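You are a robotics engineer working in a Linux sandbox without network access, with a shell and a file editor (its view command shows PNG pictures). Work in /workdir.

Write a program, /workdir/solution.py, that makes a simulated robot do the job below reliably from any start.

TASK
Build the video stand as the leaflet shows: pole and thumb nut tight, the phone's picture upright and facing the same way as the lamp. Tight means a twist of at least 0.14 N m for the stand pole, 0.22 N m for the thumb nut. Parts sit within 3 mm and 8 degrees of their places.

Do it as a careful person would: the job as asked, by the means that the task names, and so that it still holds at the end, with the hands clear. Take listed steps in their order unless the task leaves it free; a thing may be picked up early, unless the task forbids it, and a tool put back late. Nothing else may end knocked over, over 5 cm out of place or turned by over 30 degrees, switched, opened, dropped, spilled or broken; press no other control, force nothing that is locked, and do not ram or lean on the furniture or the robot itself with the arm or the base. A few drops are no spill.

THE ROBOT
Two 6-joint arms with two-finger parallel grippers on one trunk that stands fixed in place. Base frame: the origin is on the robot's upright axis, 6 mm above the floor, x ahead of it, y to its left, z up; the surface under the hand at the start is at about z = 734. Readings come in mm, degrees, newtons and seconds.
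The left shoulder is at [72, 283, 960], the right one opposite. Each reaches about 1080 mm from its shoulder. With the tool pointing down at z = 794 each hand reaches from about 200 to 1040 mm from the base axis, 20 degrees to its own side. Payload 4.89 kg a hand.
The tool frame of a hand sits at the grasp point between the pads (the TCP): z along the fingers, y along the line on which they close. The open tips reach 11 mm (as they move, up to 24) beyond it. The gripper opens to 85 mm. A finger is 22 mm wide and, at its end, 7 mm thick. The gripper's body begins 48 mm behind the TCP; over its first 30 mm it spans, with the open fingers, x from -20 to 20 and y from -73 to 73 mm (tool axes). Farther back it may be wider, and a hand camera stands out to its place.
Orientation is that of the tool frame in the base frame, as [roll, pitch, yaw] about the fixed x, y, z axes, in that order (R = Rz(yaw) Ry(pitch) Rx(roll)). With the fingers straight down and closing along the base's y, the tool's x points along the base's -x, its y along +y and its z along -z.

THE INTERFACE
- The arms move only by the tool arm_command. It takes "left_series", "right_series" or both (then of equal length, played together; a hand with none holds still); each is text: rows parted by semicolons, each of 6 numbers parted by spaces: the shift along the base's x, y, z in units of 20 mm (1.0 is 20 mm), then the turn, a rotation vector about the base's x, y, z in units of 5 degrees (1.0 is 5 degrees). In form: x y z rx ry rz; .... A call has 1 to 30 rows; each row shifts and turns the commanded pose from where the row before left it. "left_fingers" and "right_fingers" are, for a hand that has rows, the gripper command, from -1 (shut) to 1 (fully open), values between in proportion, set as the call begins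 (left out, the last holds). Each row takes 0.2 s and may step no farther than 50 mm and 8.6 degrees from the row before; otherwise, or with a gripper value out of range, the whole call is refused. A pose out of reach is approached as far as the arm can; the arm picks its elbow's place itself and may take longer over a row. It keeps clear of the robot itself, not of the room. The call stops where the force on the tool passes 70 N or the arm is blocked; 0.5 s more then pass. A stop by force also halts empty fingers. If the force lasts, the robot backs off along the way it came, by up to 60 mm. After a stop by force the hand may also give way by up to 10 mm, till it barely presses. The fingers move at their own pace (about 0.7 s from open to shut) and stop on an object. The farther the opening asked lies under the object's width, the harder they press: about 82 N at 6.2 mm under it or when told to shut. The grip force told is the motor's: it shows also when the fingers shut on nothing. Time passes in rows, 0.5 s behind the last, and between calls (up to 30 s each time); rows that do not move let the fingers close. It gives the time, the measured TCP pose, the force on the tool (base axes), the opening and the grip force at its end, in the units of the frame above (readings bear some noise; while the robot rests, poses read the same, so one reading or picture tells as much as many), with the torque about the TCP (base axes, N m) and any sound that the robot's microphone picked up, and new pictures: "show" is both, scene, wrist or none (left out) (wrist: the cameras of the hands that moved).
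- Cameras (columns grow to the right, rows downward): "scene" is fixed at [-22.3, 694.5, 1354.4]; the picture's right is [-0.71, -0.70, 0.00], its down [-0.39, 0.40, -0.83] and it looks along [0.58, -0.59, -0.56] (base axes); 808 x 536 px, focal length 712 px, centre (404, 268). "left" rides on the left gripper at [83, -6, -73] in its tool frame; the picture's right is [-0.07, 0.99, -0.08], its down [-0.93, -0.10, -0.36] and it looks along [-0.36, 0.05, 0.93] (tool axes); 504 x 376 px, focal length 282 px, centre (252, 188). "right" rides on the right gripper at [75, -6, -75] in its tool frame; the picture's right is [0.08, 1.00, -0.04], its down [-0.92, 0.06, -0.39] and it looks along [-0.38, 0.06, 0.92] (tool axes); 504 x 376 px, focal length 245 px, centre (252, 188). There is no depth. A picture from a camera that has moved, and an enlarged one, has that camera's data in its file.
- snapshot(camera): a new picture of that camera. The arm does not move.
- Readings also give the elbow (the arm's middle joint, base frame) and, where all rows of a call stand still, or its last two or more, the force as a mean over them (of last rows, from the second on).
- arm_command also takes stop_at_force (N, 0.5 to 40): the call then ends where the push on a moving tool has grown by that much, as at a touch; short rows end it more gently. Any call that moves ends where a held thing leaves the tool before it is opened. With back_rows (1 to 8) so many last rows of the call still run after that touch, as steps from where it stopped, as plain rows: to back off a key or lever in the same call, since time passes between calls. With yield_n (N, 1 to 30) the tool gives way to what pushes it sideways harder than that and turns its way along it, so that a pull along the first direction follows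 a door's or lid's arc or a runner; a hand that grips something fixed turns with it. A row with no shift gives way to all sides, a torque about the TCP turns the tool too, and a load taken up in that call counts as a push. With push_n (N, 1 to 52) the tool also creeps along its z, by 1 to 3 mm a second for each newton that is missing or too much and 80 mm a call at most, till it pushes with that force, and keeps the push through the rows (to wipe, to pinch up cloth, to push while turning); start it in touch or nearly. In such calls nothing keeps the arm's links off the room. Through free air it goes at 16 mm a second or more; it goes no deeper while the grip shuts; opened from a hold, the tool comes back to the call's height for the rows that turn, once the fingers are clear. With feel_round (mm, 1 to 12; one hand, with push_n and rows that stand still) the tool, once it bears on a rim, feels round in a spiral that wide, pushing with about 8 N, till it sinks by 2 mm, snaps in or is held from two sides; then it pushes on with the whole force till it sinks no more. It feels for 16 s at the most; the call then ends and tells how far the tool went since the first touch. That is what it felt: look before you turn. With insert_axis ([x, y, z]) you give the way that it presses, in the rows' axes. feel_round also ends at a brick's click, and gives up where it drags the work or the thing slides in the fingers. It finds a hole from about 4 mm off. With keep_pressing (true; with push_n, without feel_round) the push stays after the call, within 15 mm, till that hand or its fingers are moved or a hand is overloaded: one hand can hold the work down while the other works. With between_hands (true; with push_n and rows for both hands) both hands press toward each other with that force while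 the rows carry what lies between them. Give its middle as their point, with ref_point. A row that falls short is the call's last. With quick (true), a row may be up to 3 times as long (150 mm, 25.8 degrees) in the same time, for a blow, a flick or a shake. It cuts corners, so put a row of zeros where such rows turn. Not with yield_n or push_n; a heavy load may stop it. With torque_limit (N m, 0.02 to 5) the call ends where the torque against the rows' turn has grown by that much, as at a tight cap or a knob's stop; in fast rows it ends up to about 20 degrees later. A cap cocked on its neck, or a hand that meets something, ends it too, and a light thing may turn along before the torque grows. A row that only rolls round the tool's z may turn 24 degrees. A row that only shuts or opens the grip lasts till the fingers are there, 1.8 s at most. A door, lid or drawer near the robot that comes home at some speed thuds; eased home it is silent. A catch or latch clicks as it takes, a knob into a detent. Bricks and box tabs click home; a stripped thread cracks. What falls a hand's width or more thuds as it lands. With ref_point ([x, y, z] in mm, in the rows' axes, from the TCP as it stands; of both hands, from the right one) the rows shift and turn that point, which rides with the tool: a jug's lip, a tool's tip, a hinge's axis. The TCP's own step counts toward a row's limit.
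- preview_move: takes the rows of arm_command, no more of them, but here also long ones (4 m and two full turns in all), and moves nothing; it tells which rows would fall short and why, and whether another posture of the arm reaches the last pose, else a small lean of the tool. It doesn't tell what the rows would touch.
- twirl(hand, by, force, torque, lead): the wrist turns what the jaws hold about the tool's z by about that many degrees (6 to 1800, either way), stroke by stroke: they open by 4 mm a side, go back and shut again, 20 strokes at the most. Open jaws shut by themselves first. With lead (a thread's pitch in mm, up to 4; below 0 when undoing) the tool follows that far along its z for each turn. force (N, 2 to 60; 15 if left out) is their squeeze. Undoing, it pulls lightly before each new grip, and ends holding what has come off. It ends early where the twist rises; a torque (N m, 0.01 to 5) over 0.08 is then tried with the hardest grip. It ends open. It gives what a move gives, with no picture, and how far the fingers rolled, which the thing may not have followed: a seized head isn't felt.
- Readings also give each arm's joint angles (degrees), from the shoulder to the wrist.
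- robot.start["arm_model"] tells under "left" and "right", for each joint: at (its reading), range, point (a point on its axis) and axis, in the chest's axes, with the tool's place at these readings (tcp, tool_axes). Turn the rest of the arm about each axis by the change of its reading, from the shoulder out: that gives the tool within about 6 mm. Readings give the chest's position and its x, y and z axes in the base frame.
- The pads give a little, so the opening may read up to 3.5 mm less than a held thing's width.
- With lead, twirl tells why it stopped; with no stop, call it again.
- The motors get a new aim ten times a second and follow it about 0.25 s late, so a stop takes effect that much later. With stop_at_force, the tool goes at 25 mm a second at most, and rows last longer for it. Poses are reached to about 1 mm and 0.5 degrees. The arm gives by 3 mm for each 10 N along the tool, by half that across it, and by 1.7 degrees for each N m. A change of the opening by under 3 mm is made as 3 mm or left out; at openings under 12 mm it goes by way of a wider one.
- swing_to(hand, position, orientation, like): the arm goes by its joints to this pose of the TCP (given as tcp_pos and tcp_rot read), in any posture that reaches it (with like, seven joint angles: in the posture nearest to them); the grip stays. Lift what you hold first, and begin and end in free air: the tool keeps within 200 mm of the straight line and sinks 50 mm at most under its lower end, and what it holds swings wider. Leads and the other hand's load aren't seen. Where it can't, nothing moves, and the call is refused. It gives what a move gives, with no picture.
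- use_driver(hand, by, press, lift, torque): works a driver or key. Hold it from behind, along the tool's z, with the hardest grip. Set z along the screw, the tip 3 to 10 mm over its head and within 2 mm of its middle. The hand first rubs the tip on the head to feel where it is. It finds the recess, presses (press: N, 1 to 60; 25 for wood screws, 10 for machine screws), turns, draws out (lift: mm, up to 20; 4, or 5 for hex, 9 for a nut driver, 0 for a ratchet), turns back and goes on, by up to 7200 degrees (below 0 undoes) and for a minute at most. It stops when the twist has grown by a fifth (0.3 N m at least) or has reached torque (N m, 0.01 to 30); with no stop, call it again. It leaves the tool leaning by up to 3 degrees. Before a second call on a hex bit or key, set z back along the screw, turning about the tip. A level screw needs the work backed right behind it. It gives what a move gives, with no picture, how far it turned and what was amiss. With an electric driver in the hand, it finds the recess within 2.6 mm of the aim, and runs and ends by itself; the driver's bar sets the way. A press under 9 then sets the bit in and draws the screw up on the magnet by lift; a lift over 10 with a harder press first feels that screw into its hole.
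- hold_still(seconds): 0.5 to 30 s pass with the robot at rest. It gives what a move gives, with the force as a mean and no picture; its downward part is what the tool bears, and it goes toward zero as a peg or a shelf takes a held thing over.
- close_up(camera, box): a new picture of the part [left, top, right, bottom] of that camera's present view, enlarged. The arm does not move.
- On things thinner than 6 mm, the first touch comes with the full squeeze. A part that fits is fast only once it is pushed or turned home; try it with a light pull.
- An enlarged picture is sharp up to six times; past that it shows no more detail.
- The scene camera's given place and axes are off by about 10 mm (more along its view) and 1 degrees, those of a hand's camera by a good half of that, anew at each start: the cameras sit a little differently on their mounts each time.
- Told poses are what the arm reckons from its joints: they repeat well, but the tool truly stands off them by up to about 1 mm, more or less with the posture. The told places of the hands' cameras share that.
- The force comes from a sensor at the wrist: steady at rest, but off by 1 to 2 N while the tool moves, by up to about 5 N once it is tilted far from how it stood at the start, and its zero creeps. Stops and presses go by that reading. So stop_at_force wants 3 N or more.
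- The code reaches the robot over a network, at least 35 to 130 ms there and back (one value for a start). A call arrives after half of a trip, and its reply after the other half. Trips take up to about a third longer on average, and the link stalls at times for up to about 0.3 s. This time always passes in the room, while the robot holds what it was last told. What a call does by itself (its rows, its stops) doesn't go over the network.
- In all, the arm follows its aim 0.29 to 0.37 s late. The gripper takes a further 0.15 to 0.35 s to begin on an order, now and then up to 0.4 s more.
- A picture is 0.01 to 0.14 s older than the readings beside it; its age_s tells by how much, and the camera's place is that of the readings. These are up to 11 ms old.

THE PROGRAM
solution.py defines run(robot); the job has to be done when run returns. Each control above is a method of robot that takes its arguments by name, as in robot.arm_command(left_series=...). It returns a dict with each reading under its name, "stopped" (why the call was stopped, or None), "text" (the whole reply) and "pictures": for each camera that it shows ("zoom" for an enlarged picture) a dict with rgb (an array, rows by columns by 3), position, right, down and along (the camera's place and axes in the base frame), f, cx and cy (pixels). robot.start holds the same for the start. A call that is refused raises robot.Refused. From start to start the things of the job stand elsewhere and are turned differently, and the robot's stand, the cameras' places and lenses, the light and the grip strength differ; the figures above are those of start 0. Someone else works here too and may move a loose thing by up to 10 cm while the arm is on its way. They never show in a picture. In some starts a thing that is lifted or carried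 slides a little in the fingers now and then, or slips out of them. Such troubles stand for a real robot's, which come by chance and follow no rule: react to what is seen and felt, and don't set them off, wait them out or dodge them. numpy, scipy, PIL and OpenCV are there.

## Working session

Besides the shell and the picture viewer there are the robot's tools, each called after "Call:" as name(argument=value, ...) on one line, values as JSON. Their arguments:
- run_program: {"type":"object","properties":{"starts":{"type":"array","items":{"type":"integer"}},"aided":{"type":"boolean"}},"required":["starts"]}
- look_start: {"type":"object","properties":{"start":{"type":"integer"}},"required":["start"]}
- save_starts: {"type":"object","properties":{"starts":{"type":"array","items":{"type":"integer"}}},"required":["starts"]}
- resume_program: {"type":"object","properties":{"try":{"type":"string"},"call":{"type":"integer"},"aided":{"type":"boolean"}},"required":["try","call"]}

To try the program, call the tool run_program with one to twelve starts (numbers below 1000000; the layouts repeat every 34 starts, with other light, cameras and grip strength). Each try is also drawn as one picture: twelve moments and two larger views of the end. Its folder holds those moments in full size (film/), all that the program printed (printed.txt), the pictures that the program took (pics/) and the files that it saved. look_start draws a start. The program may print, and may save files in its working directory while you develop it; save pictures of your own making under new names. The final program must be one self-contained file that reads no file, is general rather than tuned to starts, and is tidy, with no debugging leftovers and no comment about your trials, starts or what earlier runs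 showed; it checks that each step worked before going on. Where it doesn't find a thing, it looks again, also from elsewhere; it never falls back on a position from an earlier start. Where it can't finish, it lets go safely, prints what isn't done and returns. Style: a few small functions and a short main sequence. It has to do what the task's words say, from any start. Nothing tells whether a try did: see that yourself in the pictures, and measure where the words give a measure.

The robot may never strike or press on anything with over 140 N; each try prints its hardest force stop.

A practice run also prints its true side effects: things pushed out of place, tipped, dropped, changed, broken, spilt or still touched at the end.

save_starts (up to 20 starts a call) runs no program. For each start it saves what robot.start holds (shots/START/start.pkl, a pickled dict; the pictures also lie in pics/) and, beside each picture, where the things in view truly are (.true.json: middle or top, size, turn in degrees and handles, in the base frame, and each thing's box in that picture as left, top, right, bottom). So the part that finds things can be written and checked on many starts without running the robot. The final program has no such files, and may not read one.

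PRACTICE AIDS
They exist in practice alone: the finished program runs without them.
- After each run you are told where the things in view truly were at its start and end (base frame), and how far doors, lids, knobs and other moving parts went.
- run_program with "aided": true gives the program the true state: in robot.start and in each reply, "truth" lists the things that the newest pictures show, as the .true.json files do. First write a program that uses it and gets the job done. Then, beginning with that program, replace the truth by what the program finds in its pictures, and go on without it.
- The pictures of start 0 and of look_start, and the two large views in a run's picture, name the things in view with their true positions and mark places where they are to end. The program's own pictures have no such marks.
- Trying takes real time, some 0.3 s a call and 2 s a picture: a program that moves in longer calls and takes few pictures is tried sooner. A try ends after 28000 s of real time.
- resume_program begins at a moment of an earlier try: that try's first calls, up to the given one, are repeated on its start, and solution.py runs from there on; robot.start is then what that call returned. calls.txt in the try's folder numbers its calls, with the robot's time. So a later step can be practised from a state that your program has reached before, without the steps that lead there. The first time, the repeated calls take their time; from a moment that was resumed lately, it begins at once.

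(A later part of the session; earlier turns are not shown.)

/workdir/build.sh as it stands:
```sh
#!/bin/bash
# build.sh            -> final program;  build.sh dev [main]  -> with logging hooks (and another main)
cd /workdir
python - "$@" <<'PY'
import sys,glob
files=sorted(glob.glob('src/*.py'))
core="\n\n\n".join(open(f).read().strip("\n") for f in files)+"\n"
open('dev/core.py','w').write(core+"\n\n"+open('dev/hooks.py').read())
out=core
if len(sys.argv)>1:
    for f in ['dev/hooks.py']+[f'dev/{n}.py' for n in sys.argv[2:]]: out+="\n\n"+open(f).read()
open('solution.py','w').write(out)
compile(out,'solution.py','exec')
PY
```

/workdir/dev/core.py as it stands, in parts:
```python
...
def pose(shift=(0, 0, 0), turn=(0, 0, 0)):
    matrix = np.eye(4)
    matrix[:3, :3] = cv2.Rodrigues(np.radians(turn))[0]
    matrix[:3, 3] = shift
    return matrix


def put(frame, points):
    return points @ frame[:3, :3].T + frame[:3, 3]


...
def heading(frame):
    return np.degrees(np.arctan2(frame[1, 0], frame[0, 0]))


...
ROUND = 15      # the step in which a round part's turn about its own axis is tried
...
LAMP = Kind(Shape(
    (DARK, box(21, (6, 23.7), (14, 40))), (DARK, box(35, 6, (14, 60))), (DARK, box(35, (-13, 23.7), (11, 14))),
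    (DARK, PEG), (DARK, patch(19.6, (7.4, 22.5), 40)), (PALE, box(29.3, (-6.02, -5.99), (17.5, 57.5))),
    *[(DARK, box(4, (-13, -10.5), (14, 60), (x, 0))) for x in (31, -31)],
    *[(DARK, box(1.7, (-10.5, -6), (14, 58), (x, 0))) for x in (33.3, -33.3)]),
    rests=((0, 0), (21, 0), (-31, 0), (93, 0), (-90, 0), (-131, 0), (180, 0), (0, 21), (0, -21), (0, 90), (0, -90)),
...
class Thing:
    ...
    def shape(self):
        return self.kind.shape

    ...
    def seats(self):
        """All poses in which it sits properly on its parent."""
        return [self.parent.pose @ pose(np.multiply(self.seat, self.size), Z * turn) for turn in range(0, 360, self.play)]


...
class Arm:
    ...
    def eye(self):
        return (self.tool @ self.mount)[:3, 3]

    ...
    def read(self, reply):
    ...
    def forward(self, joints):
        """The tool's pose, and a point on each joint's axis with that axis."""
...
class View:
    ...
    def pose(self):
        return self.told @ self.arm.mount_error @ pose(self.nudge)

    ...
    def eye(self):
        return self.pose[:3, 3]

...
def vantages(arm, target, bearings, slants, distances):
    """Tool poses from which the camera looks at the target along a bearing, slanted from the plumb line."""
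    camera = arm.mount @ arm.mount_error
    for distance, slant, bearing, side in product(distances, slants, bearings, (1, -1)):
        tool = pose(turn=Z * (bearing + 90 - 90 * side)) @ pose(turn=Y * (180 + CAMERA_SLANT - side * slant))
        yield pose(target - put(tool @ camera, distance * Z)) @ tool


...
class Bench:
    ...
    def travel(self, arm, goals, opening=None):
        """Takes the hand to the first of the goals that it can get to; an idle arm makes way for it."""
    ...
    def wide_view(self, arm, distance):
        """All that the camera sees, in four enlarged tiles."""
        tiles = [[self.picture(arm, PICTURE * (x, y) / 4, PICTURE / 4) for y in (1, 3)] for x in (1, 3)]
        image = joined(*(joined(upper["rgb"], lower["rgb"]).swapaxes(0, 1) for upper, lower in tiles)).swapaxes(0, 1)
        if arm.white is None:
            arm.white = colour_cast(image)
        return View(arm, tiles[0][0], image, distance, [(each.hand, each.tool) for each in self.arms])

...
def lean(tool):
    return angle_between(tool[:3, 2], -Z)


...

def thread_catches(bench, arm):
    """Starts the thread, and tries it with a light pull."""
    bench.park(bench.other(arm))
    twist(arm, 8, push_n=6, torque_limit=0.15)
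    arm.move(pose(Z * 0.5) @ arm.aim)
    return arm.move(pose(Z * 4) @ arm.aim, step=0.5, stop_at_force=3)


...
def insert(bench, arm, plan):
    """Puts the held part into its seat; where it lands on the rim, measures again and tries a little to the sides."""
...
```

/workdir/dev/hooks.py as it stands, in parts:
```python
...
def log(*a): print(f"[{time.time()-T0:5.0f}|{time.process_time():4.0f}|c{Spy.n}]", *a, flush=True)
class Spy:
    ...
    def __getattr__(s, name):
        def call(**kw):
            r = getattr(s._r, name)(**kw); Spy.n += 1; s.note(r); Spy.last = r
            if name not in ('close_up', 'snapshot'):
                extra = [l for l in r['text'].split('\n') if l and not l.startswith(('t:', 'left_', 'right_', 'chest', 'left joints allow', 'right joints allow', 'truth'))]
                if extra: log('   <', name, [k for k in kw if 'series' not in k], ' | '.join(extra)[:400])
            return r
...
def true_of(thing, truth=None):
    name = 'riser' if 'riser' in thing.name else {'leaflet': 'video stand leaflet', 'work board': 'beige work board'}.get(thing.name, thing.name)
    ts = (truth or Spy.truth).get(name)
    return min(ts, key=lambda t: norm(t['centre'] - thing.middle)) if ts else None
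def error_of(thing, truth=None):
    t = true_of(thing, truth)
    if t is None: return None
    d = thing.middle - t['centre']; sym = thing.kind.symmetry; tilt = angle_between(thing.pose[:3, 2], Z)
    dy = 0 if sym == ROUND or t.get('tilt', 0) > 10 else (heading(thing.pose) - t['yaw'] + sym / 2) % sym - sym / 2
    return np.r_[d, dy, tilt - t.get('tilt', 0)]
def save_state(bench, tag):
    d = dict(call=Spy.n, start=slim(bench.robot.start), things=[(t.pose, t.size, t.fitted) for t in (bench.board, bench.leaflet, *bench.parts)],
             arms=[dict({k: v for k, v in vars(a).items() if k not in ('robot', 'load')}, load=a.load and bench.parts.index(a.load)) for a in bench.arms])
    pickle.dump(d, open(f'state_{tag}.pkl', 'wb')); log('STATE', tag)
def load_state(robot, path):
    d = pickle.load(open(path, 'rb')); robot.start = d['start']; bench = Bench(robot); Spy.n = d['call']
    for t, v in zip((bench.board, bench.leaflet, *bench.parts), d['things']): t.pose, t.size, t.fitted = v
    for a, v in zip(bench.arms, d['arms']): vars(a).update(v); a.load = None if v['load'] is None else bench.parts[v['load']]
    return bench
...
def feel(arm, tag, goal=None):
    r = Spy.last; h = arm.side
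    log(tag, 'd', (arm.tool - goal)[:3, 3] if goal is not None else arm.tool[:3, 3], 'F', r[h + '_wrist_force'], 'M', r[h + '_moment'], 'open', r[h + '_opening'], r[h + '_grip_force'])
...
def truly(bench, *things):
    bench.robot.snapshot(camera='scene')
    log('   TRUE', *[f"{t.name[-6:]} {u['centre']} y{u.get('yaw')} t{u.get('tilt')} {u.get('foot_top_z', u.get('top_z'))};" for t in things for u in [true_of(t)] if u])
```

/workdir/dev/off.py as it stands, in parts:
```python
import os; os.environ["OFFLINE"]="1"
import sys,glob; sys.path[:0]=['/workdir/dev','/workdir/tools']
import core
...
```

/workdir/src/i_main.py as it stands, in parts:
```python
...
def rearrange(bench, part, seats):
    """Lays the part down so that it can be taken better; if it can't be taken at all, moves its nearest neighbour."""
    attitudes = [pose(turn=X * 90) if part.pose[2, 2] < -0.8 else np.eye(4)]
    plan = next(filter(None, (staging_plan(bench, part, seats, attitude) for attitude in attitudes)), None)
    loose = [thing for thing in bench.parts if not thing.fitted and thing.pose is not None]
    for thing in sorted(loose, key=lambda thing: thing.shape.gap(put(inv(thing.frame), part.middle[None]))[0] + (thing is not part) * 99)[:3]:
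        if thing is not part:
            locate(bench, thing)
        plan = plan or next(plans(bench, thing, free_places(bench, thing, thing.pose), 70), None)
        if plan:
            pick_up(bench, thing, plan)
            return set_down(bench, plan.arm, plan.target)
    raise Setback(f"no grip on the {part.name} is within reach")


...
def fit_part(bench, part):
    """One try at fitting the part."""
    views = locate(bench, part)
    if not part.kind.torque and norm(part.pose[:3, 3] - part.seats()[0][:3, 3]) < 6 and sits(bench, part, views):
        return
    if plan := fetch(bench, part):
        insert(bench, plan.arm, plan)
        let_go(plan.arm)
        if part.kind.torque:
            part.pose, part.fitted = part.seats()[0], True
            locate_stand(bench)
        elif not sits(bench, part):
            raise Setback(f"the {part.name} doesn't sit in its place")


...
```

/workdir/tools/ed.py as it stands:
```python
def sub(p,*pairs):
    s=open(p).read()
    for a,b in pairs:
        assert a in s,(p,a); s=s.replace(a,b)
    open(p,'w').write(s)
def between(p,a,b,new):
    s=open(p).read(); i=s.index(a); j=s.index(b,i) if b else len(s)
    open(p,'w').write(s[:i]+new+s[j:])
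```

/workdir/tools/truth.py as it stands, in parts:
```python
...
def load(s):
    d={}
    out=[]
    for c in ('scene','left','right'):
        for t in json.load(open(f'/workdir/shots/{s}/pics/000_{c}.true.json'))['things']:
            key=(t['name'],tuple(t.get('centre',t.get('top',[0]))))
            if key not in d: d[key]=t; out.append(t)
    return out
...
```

```bash
cd /workdir && ls runs/017_start10 | grep -v "^ov_\|^fit_"; ls runs/017_start10/film | head -30; tail -3 runs/017_start10/calls.txt | cut -c1-300; du -sh runs; df -h . | tail -1
```

```text
calls.txt
film
film.png
lamp_top.png
pics
printed.txt
solution.py
state_battery.pkl
state_diffuser.pkl
state_pressed.pkl
wind_under.png
00_889s.png
01_992s.png
02_1141s.png
03_1175s.png
04_1220s.png
05_1233s.png
06_1282s.png
07_1296s.png
08_1304s.png
09_1308s.png
10_1317s.png
11_1358s.png
739 1357.2 s arm_command
740 1358.3 s hold_still
741 1358.4 s close_up
759M	runs
/dev/vda        252G  2.3G   79G   3% /
```

```bash
cd /workdir && cat > dev/trace.py <<'EOF'
import traceback
BENCH = []
def traced(name, before=None, after=None):
    f = globals()[name]
    def g(*a, **k):
        if before: before(*a, **k)
        r = f(*a, **k)
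        if after: after(r, *a, **k)
        return r
    globals()[name] = g
def short(part): return part.name.replace(' ', '_').replace("'", '')
def aided(): return bool(Spy.truth)
traced('survey', lambda b: BENCH.append(b), lambda r, b: (log('surveyed; missing', [p.name for p in b.parts if p.pose is None], 'k %.3f' % b.board.size), save_state(b, 'survey')))
traced('install', lambda b, p: (log('=====', p.name), save_state(b, short(p))))
traced('grasp', lambda b, p, plan: (log('grasp', p.name, plan.arm.side, 'cost %.1f w %.1f lean %.0f/%.0f' % (plan.cost, plan.width, lean(p.pose @ inv(plan.hold)), lean(plan.target @ inv(plan.hold))), 'err', error_of(p) if aided() else '')),
       lambda r, b, p, plan: feel(plan.arm, '   held', p.pose @ inv(plan.hold)))
traced('lower', None, lambda r, arm, target, depth: feel(arm, '   lowered %.1f' % r, target @ inv(arm.hold)))
def _tw(r, arm, step, **o):
    b = BENCH[0]; feel(arm, '   twist %d roll %.0f' % (step, arm.roll), arm.load.seats()[0] @ inv(arm.hold))
    if aided() and (r or step < 8): truly(b, *b.parts[:4])
traced('twist', None, _tw)
traced('thread_catches', None, lambda r, b, arm: feel(arm, '   pull %s' % bool(r), arm.load.seats()[0] @ inv(arm.hold)))
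def verdict(b):
    for c in ('scene', 'left', 'right'): b.robot.snapshot(camera=c)
    T = {p.name: true_of(p) if p.pose is not None else None for p in b.parts}; out = []; bad = []
    def frame(p):
        t = T[p.name]; sym = p.kind.symmetry; own = heading(p.pose)
        yaw = own if sym == ROUND else own + (t['yaw'] - own + sym / 2) % sym - sym / 2 if p.kind is not LAMP else t['yaw'] - 90 * round((t['yaw'] - own) / 90)
        return pose(t['centre'], Z * yaw) @ pose(-p.shape.middle * p.size)
    for p in b.parts[1:]:
        if not T[p.name] or not T[p.parent.name]: bad.append(p.name + '?'); continue
        d = put(inv(frame(p.parent)), frame(p)[:3, 3]) - np.multiply(p.seat, p.size); tilt = T[p.name].get('tilt') or 0
        out.append('%s %.1f/%d' % (p.name[-5:], norm(d), tilt))
        if norm(d) > 2.6 or tilt > 6: bad.append(p.name)
    log('VERDICT', 'OK' if not bad else f'BAD {bad}', '|', ' '.join(out))
def guarded(body, robot):
    try: body(robot)
    except Exception: traceback.print_exc(file=sys.stdout)
    if BENCH and aided(): verdict(BENCH[0])
    print(' ' * 2100); os.system('true')
_print = print
_run = run
def run(robot): guarded(_run, Spy(robot))
def resume_with(robot, path):
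    global Bench, survey
    robot = Spy(robot); b = load_state(robot, path); BENCH.append(b)
    _install = install; Bench = lambda r: b; survey = lambda b: None
    globals()['install'] = lambda b, p: None if p.fitted else _install(b, p)
    if b.parts[1].fitted:
        _ls = locate_stand
        def once(b): globals()['locate_stand'] = _ls
        globals()['locate_stand'] = once
    guarded(_run, robot)
EOF
sed -i "s/print(' ' \* 2100); os.system('true')/pass/" dev/trace.py
python - <<'EOF'
import sys; sys.path.insert(0,'/workdir/tools')
from ed import *
sub('src/i_main.py',("attitudes = [pose(turn=X * 90) if part.pose[2, 2] < -0.8 else np.eye(4)]","attitudes = pose(turn=X * 90) if part.pose[2, 2] < -0.8 else np.eye(4), part.pose"))
sub('dev/hooks.py',("if extra: log(","extra = [l.replace('the force on the tool changed by as much as was asked', 'touch').replace(\"; the commanded pose now lies on the row's line, as far along as the tool got\", '') for l in extra]\n                if extra and not (len(extra) == 1 and extra[0].endswith('touch')): log("))
EOF
./build.sh dev trace
```

```text
(no output)
```

Call:
run_program(starts=[3,16], aided=true)

```text
start 3: the program ran to its end; ended at 486 s after 313 calls; force stops 0; side effects: vr pole is still touched; picture: runs/018_start3/film.png
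truly, at the start (base frame, mm): stand foot middle [705.0, -80.0, 768.0], turned 133.0 degrees; cross bar middle [562.0, -86.0, 760.0], turned -70.0 degrees; riser middle [487.0, 146.0, 774.0], turned 135.0 degrees; riser middle [766.0, -214.0, 774.0], turned -35.0 degrees; phone cradle middle [684.0, 120.0, 770.0], turned 146.0 degrees; demo phone middle [765.0, -321.0, 786.0], turned 96.0 degrees; video lamp middle [726.0, 301.0, 761.0], turned -155.0 degrees; amber diffuser middle [557.0, -277.0, 783.0], turned -84.0 degrees; lamp battery middle [799.0, -328.0, 783.0], turned 87.0 degrees; microphone holder middle [706.0, -188.0, 772.0], turned -45.0 degrees; microphone middle [713.0, -496.0, 775.0], turned -56.0 degrees; windscreen middle [656.0, -427.0, 772.0]; stand pole middle [447.0, 95.0, 759.0], turned -60.0 degrees; thumb nut middle [779.0, -167.0, 762.0], turned -15.0 degrees; beige work board middle [648.0, -99.0, 755.0], turned -84.0 degrees
truly, at the end (base frame, mm): stand foot middle [554.0, 111.0, 772.0], turned -140.0 degrees; cross bar middle [559.0, -87.0, 760.0], turned -68.0 degrees; riser middle [487.0, 146.0, 774.0], turned 135.0 degrees; riser middle [766.0, -214.0, 774.0], turned -35.0 degrees; phone cradle middle [684.0, 120.0, 770.0], turned 146.0 degrees; demo phone middle [765.0, -321.0, 786.0], turned 96.0 degrees; video lamp middle [726.0, 301.0, 761.0], turned -155.0 degrees; amber diffuser middle [557.0, -277.0, 783.0], turned -84.0 degrees; lamp battery middle [799.0, -329.0, 783.0], turned 87.0 degrees; microphone holder middle [706.0, -188.0, 772.0], turned -45.0 degrees; microphone middle [713.0, -496.0, 775.0], turned -56.0 degrees; windscreen middle [656.0, -427.0, 772.0]; stand pole middle [551.0, 111.0, 822.0], turned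 -106.0 degrees; thumb nut middle [779.0, -167.0, 762.0], turned -15.0 degrees; beige work board middle [648.0, -100.0, 755.0], turned -84.0 degrees
16 moved [ 0.4 -0.7  8.2] [ 0. -0. -2.]
Trying again: the stand pole and its place don't look as they should.
[  489| 112|c308]    < arm_command [] stops so far: 1
[  491| 112|c309]    < hold_still ['seconds'] stops so far: 1
[  499| 113|c310]    < arm_command [] stops so far: 1
Traceback (most recent call last):
  File "solution.py", line 1600, in guarded
    try: body(robot)
         ~~~~^^^^^^^
  File "solution.py", line 1471, in run
    install(bench, part)
    ~~~~~~~^^^^^^^^^^^^^
  File "solution.py", line 1570, in g
    r = f(*a, **k)
  File "solution.py", line 1454, in install
    fit_part(bench, part)
    ~~~~~~~~^^^^^^^^^^^^^
  File "solution.py", line 1438, in fit_part
    views = locate(bench, part)
  File "solution.py", line 1078, in locate
    search(bench, [thing], sweep(bench, np.array([0, 100, -100]) + 30 * attempt), grid_over(bench, *WORK_AREA))
                           ~~~~~^^^^^^^^^^^^^^^^^^^^^^^^^^^^^^^^^^^^^^^^^^^^^^^^
  File "solution.py", line 951, in sweep
    if bench.travel(arm, vantages(arm, target, (bearing,), (27, 18, 9), (distance, distance + 50))):
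       ~~~~~~~~~~~~^^^^^^^^^^^^^^^^^^^^^^^^^^^^^^^^^^^^^^^^^^^^^^^^^^^^^^^^^^^^^^^^^^^^^^^^^^^^^^^^
  File "solution.py", line 877, in travel
    route = self.route(arm, goal, self.other(arm))
  File "solution.py", line 859, in route
    margin = min(25, room(arm.aim) - 2, room(goal) - 2)
                     ~~~~^^^^^^^^^
  File "solution.py", line 858, in room
    return min(gap(shape, tool @ frame) for shape, frame in arm.bodies for gap in (space.beside, space.under))
                                                            ^^^^^^^^^^
  File "solution.py", line 407, in bodies
    return [(self.hand, np.eye(4))] + ([(self.load.shape, inv(self.tool) @ self.load.frame)] if self.load else [])
                                                                           ^^^^^^^^^^^^^^^
  File "solution.py", line 308, in frame
    return self.pose * (self.size, self.size, self.size, 1)
           ~~~~~~~~~~^~~~~~~~~~~~~~~~~~~~~~~~~~~~~~~~~~~~~~
TypeError: can't multiply sequence by non-int of type 'NoneType'
[  501| 113|c313] VERDICT BAD ['stand pole?', 'cross bar?', 'thumb nut?', "lamp's riser", "microphone's riser", 'phone cradle', 'microphone holder', 'video lamp', 'microphone', 'amber diffuser', 'lamp battery', 'windscreen', 'demo phone'] | riser 138.6/0 riser 153.3/0 radle 263.8/0 older 71.2/0  lamp 290.3/93 phone 309.5/0 fuser 612.5/3 ttery 625.2/0 creen 93.4/0 phone 448.7/0

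start 16: the program ran to its end; ended at 788 s after 417 calls; force stops 0; side effects: vr cradle is still touched; picture: runs/018_start16/film.png
truly, at the start (base frame, mm): stand foot middle [470.0, 27.0, 772.0], turned -163.0 degrees; cross bar middle [348.0, 78.0, 764.0], turned 102.0 degrees; riser middle [285.0, 430.0, 756.0], turned -94.0 degrees; riser middle [476.0, -148.0, 778.0], turned 76.0 degrees; phone cradle middle [590.0, 201.0, 755.0], turned -94.0 degrees; demo phone middle [517.0, -156.0, 790.0], turned 98.0 degrees; video lamp middle [564.0, 377.0, 777.0], turned -164.0 degrees; amber diffuser middle [340.0, -110.0, 786.0], turned -96.0 degrees; lamp battery middle [560.0, -95.0, 787.0], turned -83.0 degrees; microphone holder middle [326.0, -224.0, 775.0], turned 41.0 degrees; microphone middle [493.0, -317.0, 778.0], turned 56.0 degrees; windscreen middle [401.0, -236.0, 776.0]; stand pole middle [474.0, 149.0, 771.0], turned -57.0 degrees; thumb nut middle [237.0, 185.0, 754.0], turned -30.0 degrees; beige work board middle [418.0, 68.0, 759.0], turned -84.0 degrees; video stand leaflet middle [754.0, 96.0, 879.0], turned -94.0 degrees
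truly, at the end (base frame, mm): stand foot middle [470.0, 27.0, 772.0], turned -164.0 degrees; cross bar middle [451.0, 38.0, 841.0], turned -119.0 degrees; riser middle [521.0, 118.0, 855.0], turned 150.0 degrees; riser middle [418.0, -63.0, 855.0], turned 60.0 degrees; phone cradle middle [500.0, 0.0, 1059.0], turned -180.0 degrees; demo phone middle [517.0, -156.0, 790.0], turned 98.0 degrees; video lamp middle [564.0, 377.0, 777.0], turned -164.0 degrees; amber diffuser middle [323.0, -111.0, 771.0], turned -84.0 degrees; lamp battery middle [560.0, -95.0, 787.0], turned -83.0 degrees; microphone holder middle [326.0, -224.0, 775.0], turned 41.0 degrees; microphone middle [493.0, -317.0, 778.0], turned 56.0 degrees; windscreen middle [401.0, -236.0, 776.0]; stand pole middle [470.0, 27.0, 816.0], turned -48.0 degrees; thumb nut middle [469.0, 27.0, 854.0], turned -98.0 degrees; video stand leaflet middle [754.0, 96.0, 879.0], turned -94.0 degrees; beige work board middle [418.0, 68.0, 759.0], turned -84.0 degrees
.]
[  841| 104|c408]    held d [-0.4 -0.3  0.8] F [-0.7, -0.2, -0.2] M [0.0, -0.12, 0.02] open 20.5 45.2
[  848| 104|c413]    fit measure phone cradle 0.50 moved [ 0.1 -1.2 -0.1] [-0.2  0.2 -0.1]
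[  848| 104|c413] grasp phone cradle right cost 4.1 w 17.0 lean 45/0 err [-0.1 -0.5  0.4  0.  -0.3]
Trying again: the hand did not get to the phone cradle.
Traceback (most recent call last):
  File "solution.py", line 1600, in guarded
    try: body(robot)
         ~~~~^^^^^^^
  File "solution.py", line 1471, in run
    install(bench, part)
    ~~~~~~~^^^^^^^^^^^^^
  File "solution.py", line 1570, in g
    r = f(*a, **k)
  File "solution.py", line 1454, in install
    fit_part(bench, part)
    ~~~~~~~~^^^^^^^^^^^^^
  File "solution.py", line 1438, in fit_part
    views = locate(bench, part)
  File "solution.py", line 1078, in locate
    search(bench, [thing], sweep(bench, np.array([0, 100, -100]) + 30 * attempt), grid_over(bench, *WORK_AREA))
                           ~~~~~^^^^^^^^^^^^^^^^^^^^^^^^^^^^^^^^^^^^^^^^^^^^^^^^
  File "solution.py", line 951, in sweep
    if bench.travel(arm, vantages(arm, target, (bearing,), (27, 18, 9), (distance, distance + 50))):
       ~~~~~~~~~~~~^^^^^^^^^^^^^^^^^^^^^^^^^^^^^^^^^^^^^^^^^^^^^^^^^^^^^^^^^^^^^^^^^^^^^^^^^^^^^^^^
  File "solution.py", line 877, in travel
    route = self.route(arm, goal, self.other(arm))
  File "solution.py", line 859, in route
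    margin = min(25, room(arm.aim) - 2, room(goal) - 2)
                     ~~~~^^^^^^^^^
  File "solution.py", line 858, in room
    return min(gap(shape, tool @ frame) for shape, frame in arm.bodies for gap in (space.beside, space.under))
                                                            ^^^^^^^^^^
  File "solution.py", line 407, in bodies
    return [(self.hand, np.eye(4))] + ([(self.load.shape, inv(self.tool) @ self.load.frame)] if self.load else [])
                                                                           ^^^^^^^^^^^^^^^
  File "solution.py", line 308, in frame
    return self.pose * (self.size, self.size, self.size, 1)
           ~~~~~~~~~~^~~~~~~~~~~~~~~~~~~~~~~~~~~~~~~~~~~~~~
TypeError: can't multiply sequence by non-int of type 'NoneType'
[  866| 111|c417] VERDICT BAD ['phone cradle?', 'microphone holder', 'video lamp', 'microphone', 'amber diffuser', 'lamp battery', 'windscreen', 'demo phone?'] |  pole 0.5/0 s bar 1.3/0 b nut 1.0/0 riser 1.8/0 riser 1.0/0 older 213.6/0  lamp 291.7/25 phone 193.4/0 fuser 554.8/90 ttery 462.8/0 creen 125.3/0
```

```bash
cd /workdir && head -34 runs/018_start3/printed.txt | cut -c1-230; grep -n "stopped" runs/018_start3/printed.txt | cut -c1-250; echo; cut -c1-230 runs/018_start16/printed.txt | head -100 | grep -v "fit grasp\| held "
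```

```text
[  134|  91|c57] surveyed; missing [] k 0.996
[  134|  91|c57] STATE survey
[  155|  92|c63] ===== stand pole
[  155|  92|c63] STATE stand_pole
[  167|  95|c70] grasp stand pole left cost 9.0 w 25.9 lean 44/60 err [ 0.9 -0.1 -0.3  0.   0.7]
[  171|  96|c73]    fit grasp stand pole 0.41 moved [-0.1 -0.2  0.3] [-0.  0. -0.]
[  176|  96|c79]    held d [-0.3 -0.4  0. ] F [-1.1, -0.1, -0.1] M [-0.01, -0.2, -0.06] open 25.7 59.9
[  189|  96|c86]    fit measure stand pole 0.46 moved [-0.2  0.4  0.2] [0.5 0.3 1.5]
[  197|  96|c91]    lowered 0.9 d [ 0.3 -1.1  0.9] F [-1.0, 0.6, -0.8] M [0.1, 0.05, 0.0] open 25.7 59.7
[  208|  96|c98]    < arm_command ['left_fingers'] left hand out of reach, approached as far as the arm can: row 24 (row 24: the arm would meet the robot's body; short by 31.0 mm and 0.0 degrees)
[  215|  97|c103] grasp stand pole left cost 0.5 w 25.9 lean 0/0 err [-0.2  0.6 -0.2  0.   0.1]
[  219|  97|c106]    fit grasp stand pole 0.61 moved [-0.3 -0.2 -0.2] [ 0.  -0.  -1.8]
[  224|  97|c112]    held d [ 0.4 -0.1  0.6] F [-0.7, 0.1, 3.2] M [0.02, -0.02, 0.04] open 26.1 60.5
[  234|  98|c119]    fit measure stand pole 0.30 moved [-1.   0.4 -0.4] [-0.1  0.5 -2.9] stand foot 0.69 moved [-0.4 -0.7  1. ] [0.  0.  0.1]
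[  242|  98|c124]    lowered 5.2 d [0.1 0.1 5.2] F [-0.4, -0.4, 0.8] M [-0.06, 0.01, 0.01] open 26.1 60.4
[  255|  98|c126]    twist 8 roll 142 d [ 0.3 -0.6  4.8] F [-1.1, 0.8, 5.3] M [-0.01, 0.06, 0.04] open 26.1 60.5
[  261|  98|c128]    pull False d [ 0.3 -0.6  4.8] F [0.2, 0.2, -2.6] M [-0.06, 0.0, 0.01] open 26.1 60.4
[  273|  98|c135]    fit measure stand pole 0.19 moved [0.1 0.7 0.1] [ 0.2 -0.2 -1.9] stand foot 0.12 moved [0.3 0.6 8.9] [0.  0.  0.9]
Trying again: the stand pole and its place don't look as they should.
[  286|  99|c141]    fit measure stand pole 0.21 moved [ 1.2  1.  -0.2] [ 0.9 -2.2 -2.1]
[  298|  99|c146]    lowered 17.0 d [ 3.2 -0.2 17. ] F [0.2, -0.5, -7.5] M [-0.06, -0.1, 0.0] open 25.7 60.2
[  362| 105|c206] grasp stand pole left cost 0.0 w 25.9 lean 1/0 err [ 0.2  0.7 -0.1  0.   1.1]
[  366| 105|c209]    fit grasp stand pole 0.27 moved [-0.  -0.2 -0.2] [ 0.   0.  -0.6]
[  371| 105|c215]    held d [-0.1 -0.5 -0.1] F [-0.2, -0.2, 0.5] M [-0.07, -0.07, 0.0] open 25.7 59.6
[  383| 105|c222]    fit measure stand pole 0.18 moved [-1.2  0.2  0.4] [-0.   0.7  1. ] stand foot 0.13 moved [-3.2  0.3  8.5] [0.  0.  0.4]
Trying again: the stand pole and its place don't look as they should.
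[  394| 106|c228]    fit measure stand pole 0.21 moved [-0.5 -0.1  0.6] [ 0.1 -0.5 -2. ]
[  398| 106|c230]    lowered 24.4 d [-2.6 -0.2 24.4] F [-3.1, 2.4, -7.2] M [-0.01, -0.02, 0.01] open 25.7 59.2
[  452| 110|c281]    < arm_command ['left_fingers'] the left forearm leant on something, up to 39 N | stops so far: 1 | stopped in row 25 (left hand): the arm was blocked; the commanded pose is now the measured one
[  452| 110|c282]    < hold_still ['seconds'] stops so far: 1
[  455| 111|c283]    < arm_command [] stops so far: 1
[  459| 111|c284]    < arm_command ['left_fingers'] stops so far: 1
[  460| 111|c285]    < arm_command ['left_fingers'] stops so far: 1
[  460| 111|c286]    < hold_still ['seconds'] stops so far: 1
29:[  452| 110|c281]    < arm_command ['left_fingers'] the left forearm leant on something, up to 39 N | stops so far: 1 | stopped in row 25 (left hand): the arm was blocked; the commanded pose is now the measured one

[  133|  87|c63] surveyed; missing [] k 0.996
[  133|  87|c63] STATE survey
[  156|  87|c70] ===== stand pole
[  156|  87|c70] STATE stand_pole
[  163|  89|c76] grasp stand pole left cost 7.5 w 25.9 lean 45/45 err [-0.6 -0.4 -0.1  0.  -0. ]
[  188|  90|c91]    fit measure stand pole 0.58 moved [ 0.4 -0.1  0.5] [-0.1 -0.2  0. ]
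[  194|  90|c94]    lowered 0.5 d [-0.2 -0.   0.5] F [2.7, 0.5, 0.9] M [0.02, 0.25, -0.21] open 25.1 45.1
[  204|  91|c103] grasp stand pole left cost 0.2 w 25.9 lean 0/0 err [-0.6 -0.2  0.3  0.   0.2]
[  223|  91|c119]    fit measure stand pole 0.36 moved [ 0.3  0.  -0.2] [-0.1 -0.1  1.8] stand foot 0.71 moved [ 0.4 -0.2 -0. ] [-0.  -0.   0.3]
[  227|  91|c121]    lowered 5.6 d [-0.1  0.1  5.6] F [0.5, 0.2, -2.4] M [-0.05, 0.05, 0.03] open 25.7 50.2
[  242|  91|c123]    twist 8 roll 147 d [-0.1  0.   5.1] F [-1.0, 0.6, 4.6] M [0.06, 0.07, 0.02] open 25.7 50.0
[  248|  91|c125]    pull True d [-0.1  0.   5.1] F [-0.1, -0.3, -0.1] M [0.06, 0.03, 0.03] open 25.7 50.7
[  268|  91|c130]    twist 8 roll 142 d [-0.3  0.   4.4] F [-0.1, 0.6, -0.2] M [-0.1, -0.03, 0.02] open 25.7 58.2
[  291|  91|c135]    twist 8 roll 142 d [-0.2  0.1  4.3] F [0.2, -0.5, -2.9] M [0.03, -0.03, 0.02] open 25.7 57.8
[  310|  91|c142]    twist 8 roll 142 d [-0.2  0.1  3.8] F [-2.3, 4.7, 0.4] M [-0.04, -0.05, 0.04] open 25.1 57.6
[  333|  91|c150]    twist 8 roll 150 d [-0.3  0.   2.6] F [-1.8, 4.3, -0.4] M [-0.08, -0.07, 0.03] open 25.7 57.7
[  358|  91|c156]    twist 8 roll 150 d [-0.4  0.2  2.5] F [0.0, -0.5, 0.0] M [0.05, -0.01, 0.0] open 25.1 57.7
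[  381|  91|c164]    twist 8 roll 150 d [-0.2 -0.1  1.6] F [-2.2, 1.0, -0.5] M [-0.01, -0.01, 0.07] open 25.7 57.6
[  390|  91|c170]    < arm_command ['torque_limit'] stopped in row 3 (left hand): the torque grew by the amount asked; the commanded pose is now the measured one
[  390|  91|c170]    twist 8 roll -84 d [-0.3  0.   1.6] F [0.1, -0.1, -0.3] M [0.02, -0.02, -0.07] open 25.7 57.5
[  390|  91|c171]    TRUE d foot [470.0, 27.0, 772.0] y-163.0 t0 [758.0, 786.0]; d pole [470.0, 27.0, 816.0] y-31.0 t0 [776.0, 856.0]; ss bar [348.0, 78.0, 764.0] y102.0 t0 [758.0, 770.0]; mb nut [237.0, 185.0, 754.0] y-30.0 t0 [7
[  401|  92|c176]    < arm_command ['push_n', 'torque_limit'] stopped in row 10 (left hand): the torque grew by the amount asked; the commanded pose is now the measured one
[  401|  92|c176]    twist 2 roll -74 d [-0.2 -0.1  1.5] F [0.5, 0.3, 0.9] M [0.01, 0.02, -0.11] open 25.7 57.7
[  402|  92|c177]    TRUE d foot [470.0, 27.0, 772.0] y-163.0 t0 [758.0, 786.0]; d pole [470.0, 27.0, 816.0] y-46.0 t0 [776.0, 856.0]; ss bar [348.0, 78.0, 764.0] y102.0 t0 [758.0, 770.0]; mb nut [237.0, 185.0, 754.0] y-30.0 t0 [7
The stand pole is fitted.
[  411|  92|c185] ===== cross bar
[  411|  92|c185] STATE cross_bar
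[  417|  92|c191] grasp cross bar left cost 1.1 w 31.8 lean 0/0 err [-0.3 -0.1  0.2  0.2  0. ]
[  443|  93|c207]    fit measure cross bar 0.53 moved [-0.3 -0.1  0.3] [-0.   0.1 -0.3] stand pole 0.46 moved [ 0.1  0.1 -0.6] [0.  0.  1.5]
[  450|  94|c210]    lowered 0.8 d [ 0.  -0.1  0.8] F [-0.2, 0.1, 0.8] M [0.02, -0.05, 0.03] open 31.9 56.2
[  454|  94|c214]    fit sits cross bar 0.56 moved [ 0.2 -0.3 -0.3] [0.  0.1 0. ] stand pole 0.52 moved [ 0.1 -0.2  0.3] [ 0.   0.  -1.5]
The cross bar is fitted.
[  454|  94|c214] ===== thumb nut
[  454|  94|c214] STATE thumb_nut
[  464|  95|c221] grasp thumb nut left cost 3.1 w 30.8 lean 0/0 err [-0.7  0.4  0.5  0.   0. ]
[  487|  96|c237]    fit measure thumb nut 0.66 moved [ 1.1  0.1 -0.2] [ 0.  -0.2 -2. ] stand pole 0.44 moved [ 0.4 -0.  -0.1] [0.  0.  2.1]
[  495|  96|c242]    lowered 6.8 d [-0.1  0.2  6.8] F [-1.4, -0.4, -0.4] M [-0.05, -0.06, 0.02] open 31.6 57.0
[  510|  96|c244]    twist 8 roll 143 d [1.6 0.6 6.5] F [-5.5, 2.9, 7.0] M [-0.01, 0.02, 0.05] open 31.6 57.7
[  516|  96|c246]    pull True d [1.5 0.6 6.5] F [-0.6, 0.3, -0.7] M [-0.04, -0.05, 0.0] open 31.6 57.2
[  542|  96|c254]    twist 8 roll 142 d [ 0.4 -0.2  5.2] F [-0.2, -1.8, -0.6] M [0.3, -0.14, 0.04] open 31.6 57.8
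[  562|  96|c262]    twist 8 roll 142 d [ 0.1 -0.1  4.9] F [-0.6, -0.8, -0.4] M [0.01, -0.06, 0.05] open 31.3 57.8
[  588|  96|c268]    twist 8 roll 150 d [-0.8 -0.3  4.4] F [-0.1, -0.1, -3.1] M [-0.04, -0.05, 0.03] open 29.1 57.5
[  614|  96|c276]    twist 8 roll 142 d [-1.  -0.2  3.8] F [-0.1, 0.0, -0.2] M [0.04, -0.02, 0.05] open 31.6 57.8
[  639|  96|c284]    twist 8 roll 142 d [-0.7 -0.1  3.6] F [-0.6, -0.3, -2.8] M [0.0, -0.13, 0.01] open 31.6 57.8
[  662|  96|c292]    twist 8 roll 142 d [-0.2  0.   2.7] F [-0.6, -3.7, -0.6] M [0.04, -0.12, 0.05] open 31.6 58.1
[  685|  96|c300]    twist 8 roll 150 d [-0.5 -0.1  1.6] F [-0.2, -3.3, -0.7] M [0.02, -0.08, 0.04] open 30.7 57.9
[  696|  96|c306]    < arm_command ['torque_limit'] stopped in row 6 (left hand): the torque grew by the amount asked; the commanded pose is now the measured one
[  696|  96|c306]    twist 8 roll -58 d [-0.3  0.   1.9] F [-0.1, 0.3, 0.1] M [0.0, 0.04, -0.13] open 29.4 58.5
[  697|  96|c307]    TRUE d foot [469.0, 27.0, 772.0] y-164.0 t0 [758.0, 786.0]; d pole [469.0, 27.0, 816.0] y-43.0 t0 [776.0, 856.0]; ss bar [450.0, 36.0, 841.0] y-114.0 t0 [835.0, 847.0]; mb nut [469.0, 27.0, 854.0] y-85.0 t0 [8
[  707|  96|c312]    < arm_command ['push_n', 'torque_limit'] stopped in row 8 (left hand): the torque grew by the amount asked; the commanded pose is now the measured one
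[  707|  96|c312]    twist 2 roll -77 d [-0.3  0.   2.2] F [-0.7, 0.7, 1.3] M [-0.04, -0.05, -0.09] open 31.3 57.6
[  708|  96|c313]    TRUE d foot [469.0, 27.0, 772.0] y-164.0 t0 [758.0, 786.0]; d pole [470.0, 27.0, 816.0] y-48.0 t0 [776.0, 856.0]; ss bar [451.0, 38.0, 841.0] y-119.0 t0 [835.0, 847.0]; mb nut [470.0, 27.0, 854.0] y-98.0 t0 [8
[  723|  97|c327]    fit locate_stand cross bar 0.52 moved [-0.1 -0.  -0. ] [-0.   0.  -1.6]
The thumb nut is fitted.
[  723|  97|c327] ===== lamp's riser
[  723|  97|c327] STATE lamps_riser
[  733|  98|c334] grasp lamp's riser left cost 7.4 w 19.9 lean 45/45 err [ 0.   0.   0.3  0.  -0. ]
[  759|  99|c347]    fit measure lamp's riser 0.60 moved [ 0.9 -0.3  0.1] [-0.3  0.6  0.6] cross bar 0.63 moved [ 0.4 -0.2 -0. ] [-0.  -0.  -0.1]
[  763|  99|c349]    lowered 9.1 d [ 0.4 -0.1  9.1] F [1.7, 0.6, -0.3] M [0.03, 0.23, -0.1] open 20.1 44.1
[  773|  99|c356]    fit measure lamp's riser 0.60 moved [ 0.2 -0.2  0. ] [ 0.1 -0.2 -0.3] cross bar 0.62 moved [ 0.1 -0.   0. ] [-0.  -0.  -0.2]
[  780|  99|c358]    lowered 0.6 d [-0.3  0.1  0.6] F [1.6, 0.6, 1.4] M [-0.01, 0.21, -0.11] open 20.1 57.5
[  783|  99|c362]    fit sits lamp's riser 0.55 moved [ 0.3 -0.3 -0.4] [-0.   0.2 -0.4] cross bar 0.62 moved [ 0.5  0.1 -0.1] [-0.  -0.   0.2]
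The lamp's riser is fitted.
[  783|  99|c362] ===== microphone's riser
[  783|  99|c362] STATE microphones_riser
[  790| 100|c368] grasp microphone's riser right cost 2.3 w 19.9 lean 15/15 err [0.1 0.1 0.4 0.2 0. ]
[  811| 101|c384]    fit measure microphone's riser 0.59 moved [-0.  -0.1 -0.2] [-0.1 -0.4  0.9] cross bar 0.49 moved [-1.1  0.3  0.5] [-0.  -0.  -0.1]
[  820| 101|c389]    lowered -0.0 d [ 0.2 -0.3 -0. ] F [0.6, -0.9, 3.0] M [0.2, 0.1, 0.07] open 20.1 57.6
[  824| 101|c393]    fit sits microphone's riser 0.63 moved [-0.2 -0.4 -0. ] [-0.6 -0.1 -1.1] cross bar 0.56 moved [-0.3 -0.3 -0.1] [0.  0.  0.1]
The microphone's riser is fitted.
[  824| 101|c393] ===== phone cradle
[  824| 101|c393] STATE phone_cradle
[  832| 104|c399] grasp phone cradle left cost 1.7 w 20.5 lean 0/45 err [ 0.4 -0.1 -0.3  0.   0. ]
[  848| 104|c413]    fit measure phone cradle 0.50 moved [ 0.1 -1.2 -0.1] [-0.2  0.2 -0.1]
[  848| 104|c413] grasp phone cradle right cost 4.1 w 17.0 lean 45/0 err [-0.1 -0.5  0.4  0.  -0.3]
Trying again: the hand did not get to the phone cradle.
Traceback (most recent call last):
  File "solution.py", line 1600, in guarded
    try: body(robot)
         ~~~~^^^^^^^
  File "solution.py", line 1471, in run
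    install(bench, part)
    ~~~~~~~^^^^^^^^^^^^^
  File "solution.py", line 1570, in g
    r = f(*a, **k)
  File "solution.py", line 1454, in install
```

View /workdir/runs/018_start16/film.png

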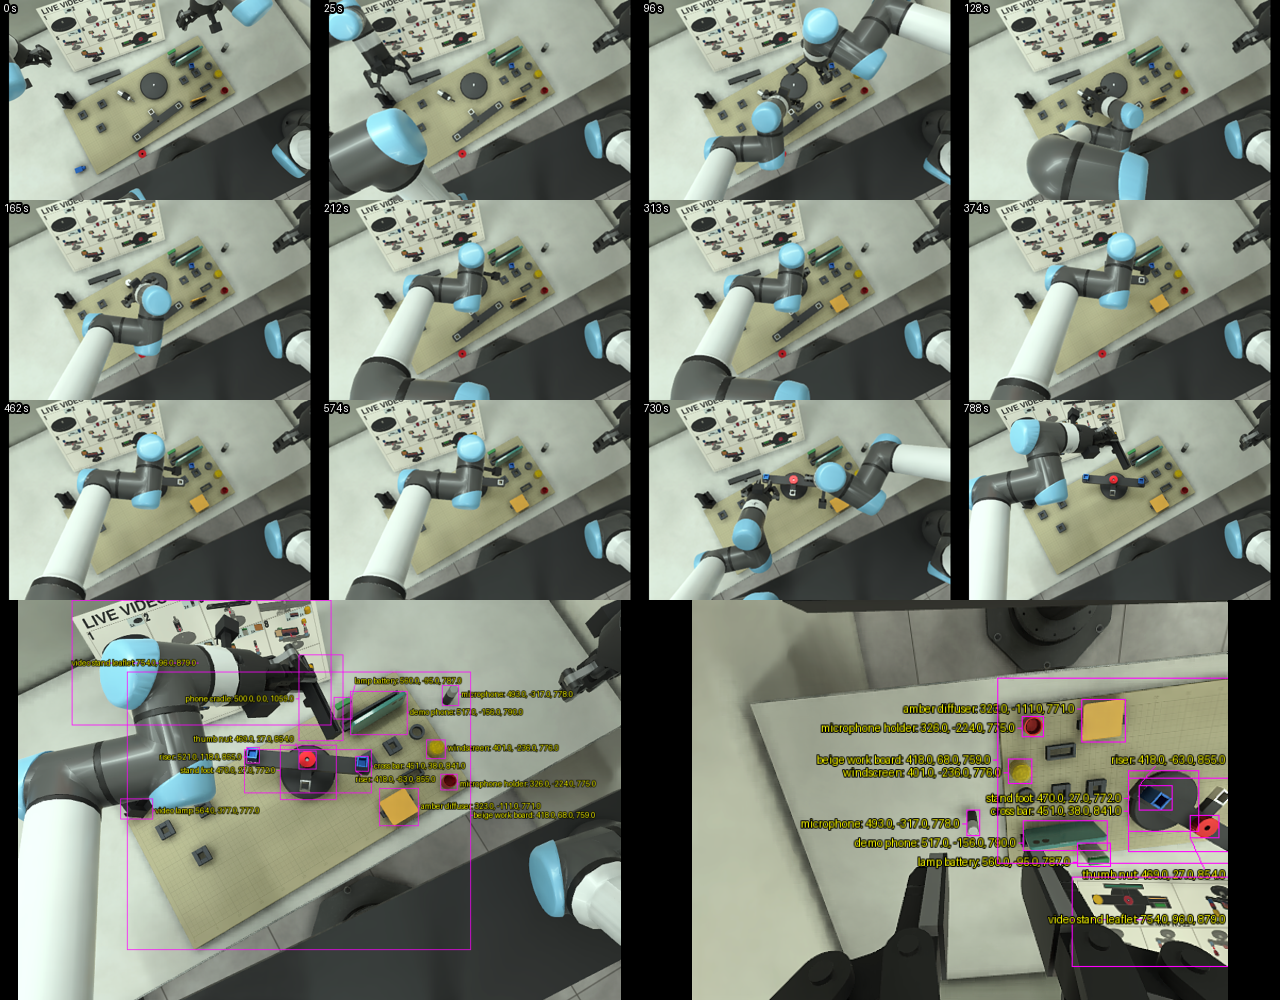

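```bash
cd /workdir && sed -n 268,284p runs/018_start3/calls.txt | tr '\n' ';'; ls runs/018_start3/film runs/018_start3/pics | tr '\n' ' ' | cut -c1-300; sed -n 26,40p runs/018_start3/printed.txt | cut -c1-200
```

```text
268 409.4 s close_up;269 409.5 s close_up;270 409.6 s close_up;271 416.4 s arm_command;272 417.3 s arm_command;273 418.4 s hold_still;274 418.5 s close_up;275 418.5 s close_up;276 418.6 s close_up;277 418.7 s close_up;278 426.1 s arm_command;279 427.1 s hold_still;280 427.2 s close_up;281 433.9 s arm_command;282 435.0 s hold_still;283 438.7 s arm_command;284 445.4 s arm_command;runs/018_start3/film: 00_0s.png 01_19s.png 02_48s.png 03_98s.png 04_134s.png 05_161s.png 06_207s.png 07_242s.png 08_303s.png 09_355s.png 10_439s.png 11_486s.png  runs/018_start3/pics: 000_left.json 000_left.png 000_right.json 000_right.png 000_scene.json 000_scene.png 003_zoom.json 003_zoom.png 004_
Trying again: the stand pole and its place don't look as they should.
[  394| 106|c228]    fit measure stand pole 0.21 moved [-0.5 -0.1  0.6] [ 0.1 -0.5 -2. ]
[  398| 106|c230]    lowered 24.4 d [-2.6 -0.2 24.4] F [-3.1, 2.4, -7.2] M [-0.01, -0.02, 0.01] open 25.7 59.2
[  452| 110|c281]    < arm_command ['left_fingers'] the left forearm leant on something, up to 39 N | stops so far: 1 | stopped in row 25 (left hand): the arm was blocked; the commanded pose is now th
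[  452| 110|c282]    < hold_still ['seconds'] stops so far: 1
[  455| 111|c283]    < arm_command [] stops so far: 1
[  459| 111|c284]    < arm_command ['left_fingers'] stops so far: 1
[  460| 111|c285]    < arm_command ['left_fingers'] stops so far: 1
[  460| 111|c286]    < hold_still ['seconds'] stops so far: 1
[  463| 111|c288]    < arm_command ['left_fingers'] stops so far: 1
[  463| 111|c289]    < hold_still ['seconds'] stops so far: 1
[  466| 111|c291]    < arm_command ['left_fingers'] stops so far: 1
[  467| 111|c292]    < hold_still ['seconds'] stops so far: 1
[  468| 112|c293] grasp stand pole left cost 0.3 w 25.9 lean 0/0 err [ 0.1  0.2 -0.5  0.   0.3]
[  470| 112|c294]    < arm_command ['left_fingers'] stops so far: 1
```

View /workdir/runs/018_start3/film.png

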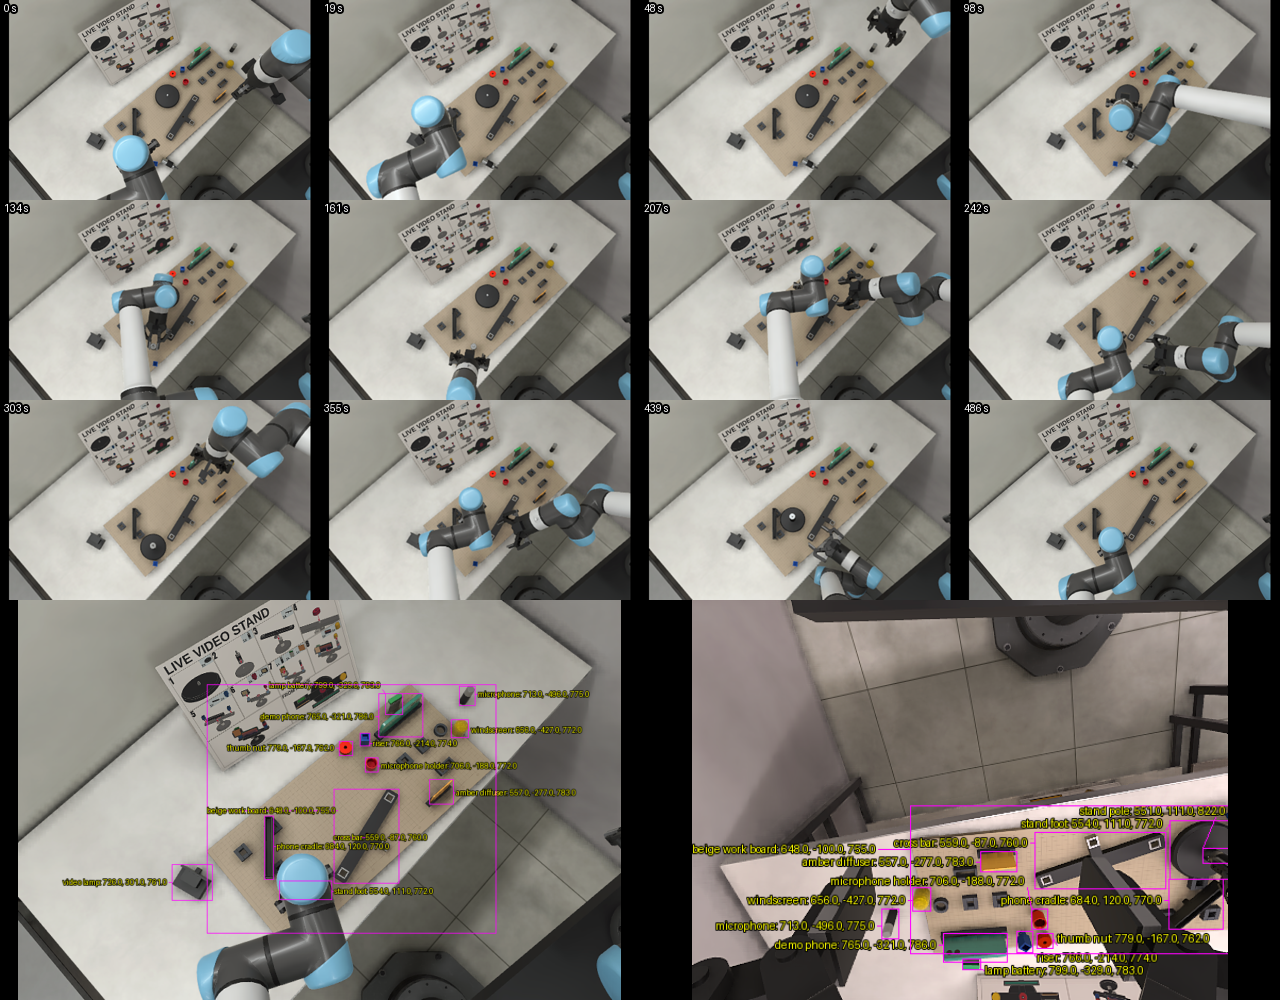

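```bash
cd /workdir && cat > dev/main_x.py <<'EOF'
def run(robot):
    now = robot.start
    robot = Spy(robot); bench = load_state(robot, '/workdir/runs/018_start3/state_survey.pkl')
    for a in bench.arms:
        a.read(now); log(a.side, a.joints, a.tool[:3, 3], a.tool[:3, 2], a.tool[:3, 0], now[a.side + '_elbow']); log(a.forward(a.joints)[1].round().tolist())
    r = robot.snapshot(camera='scene'); cv2.imwrite('s.png', r['pictures']['scene']['rgb'][..., ::-1])
    arm = bench.arms[1]; ims = []
    for b in (135, 165):
        if bench.travel(arm, vantages(arm, np.array([100, 150, 930]), (b, b - 15), (70, 60, 50), (600, 500))):
            ims.append(bench.wide_view(arm, 600).image[..., ::-1])
    cv2.imwrite('w.png', np.hstack(ims))
EOF
./build.sh dev main_x
```

```text
(no output)
```

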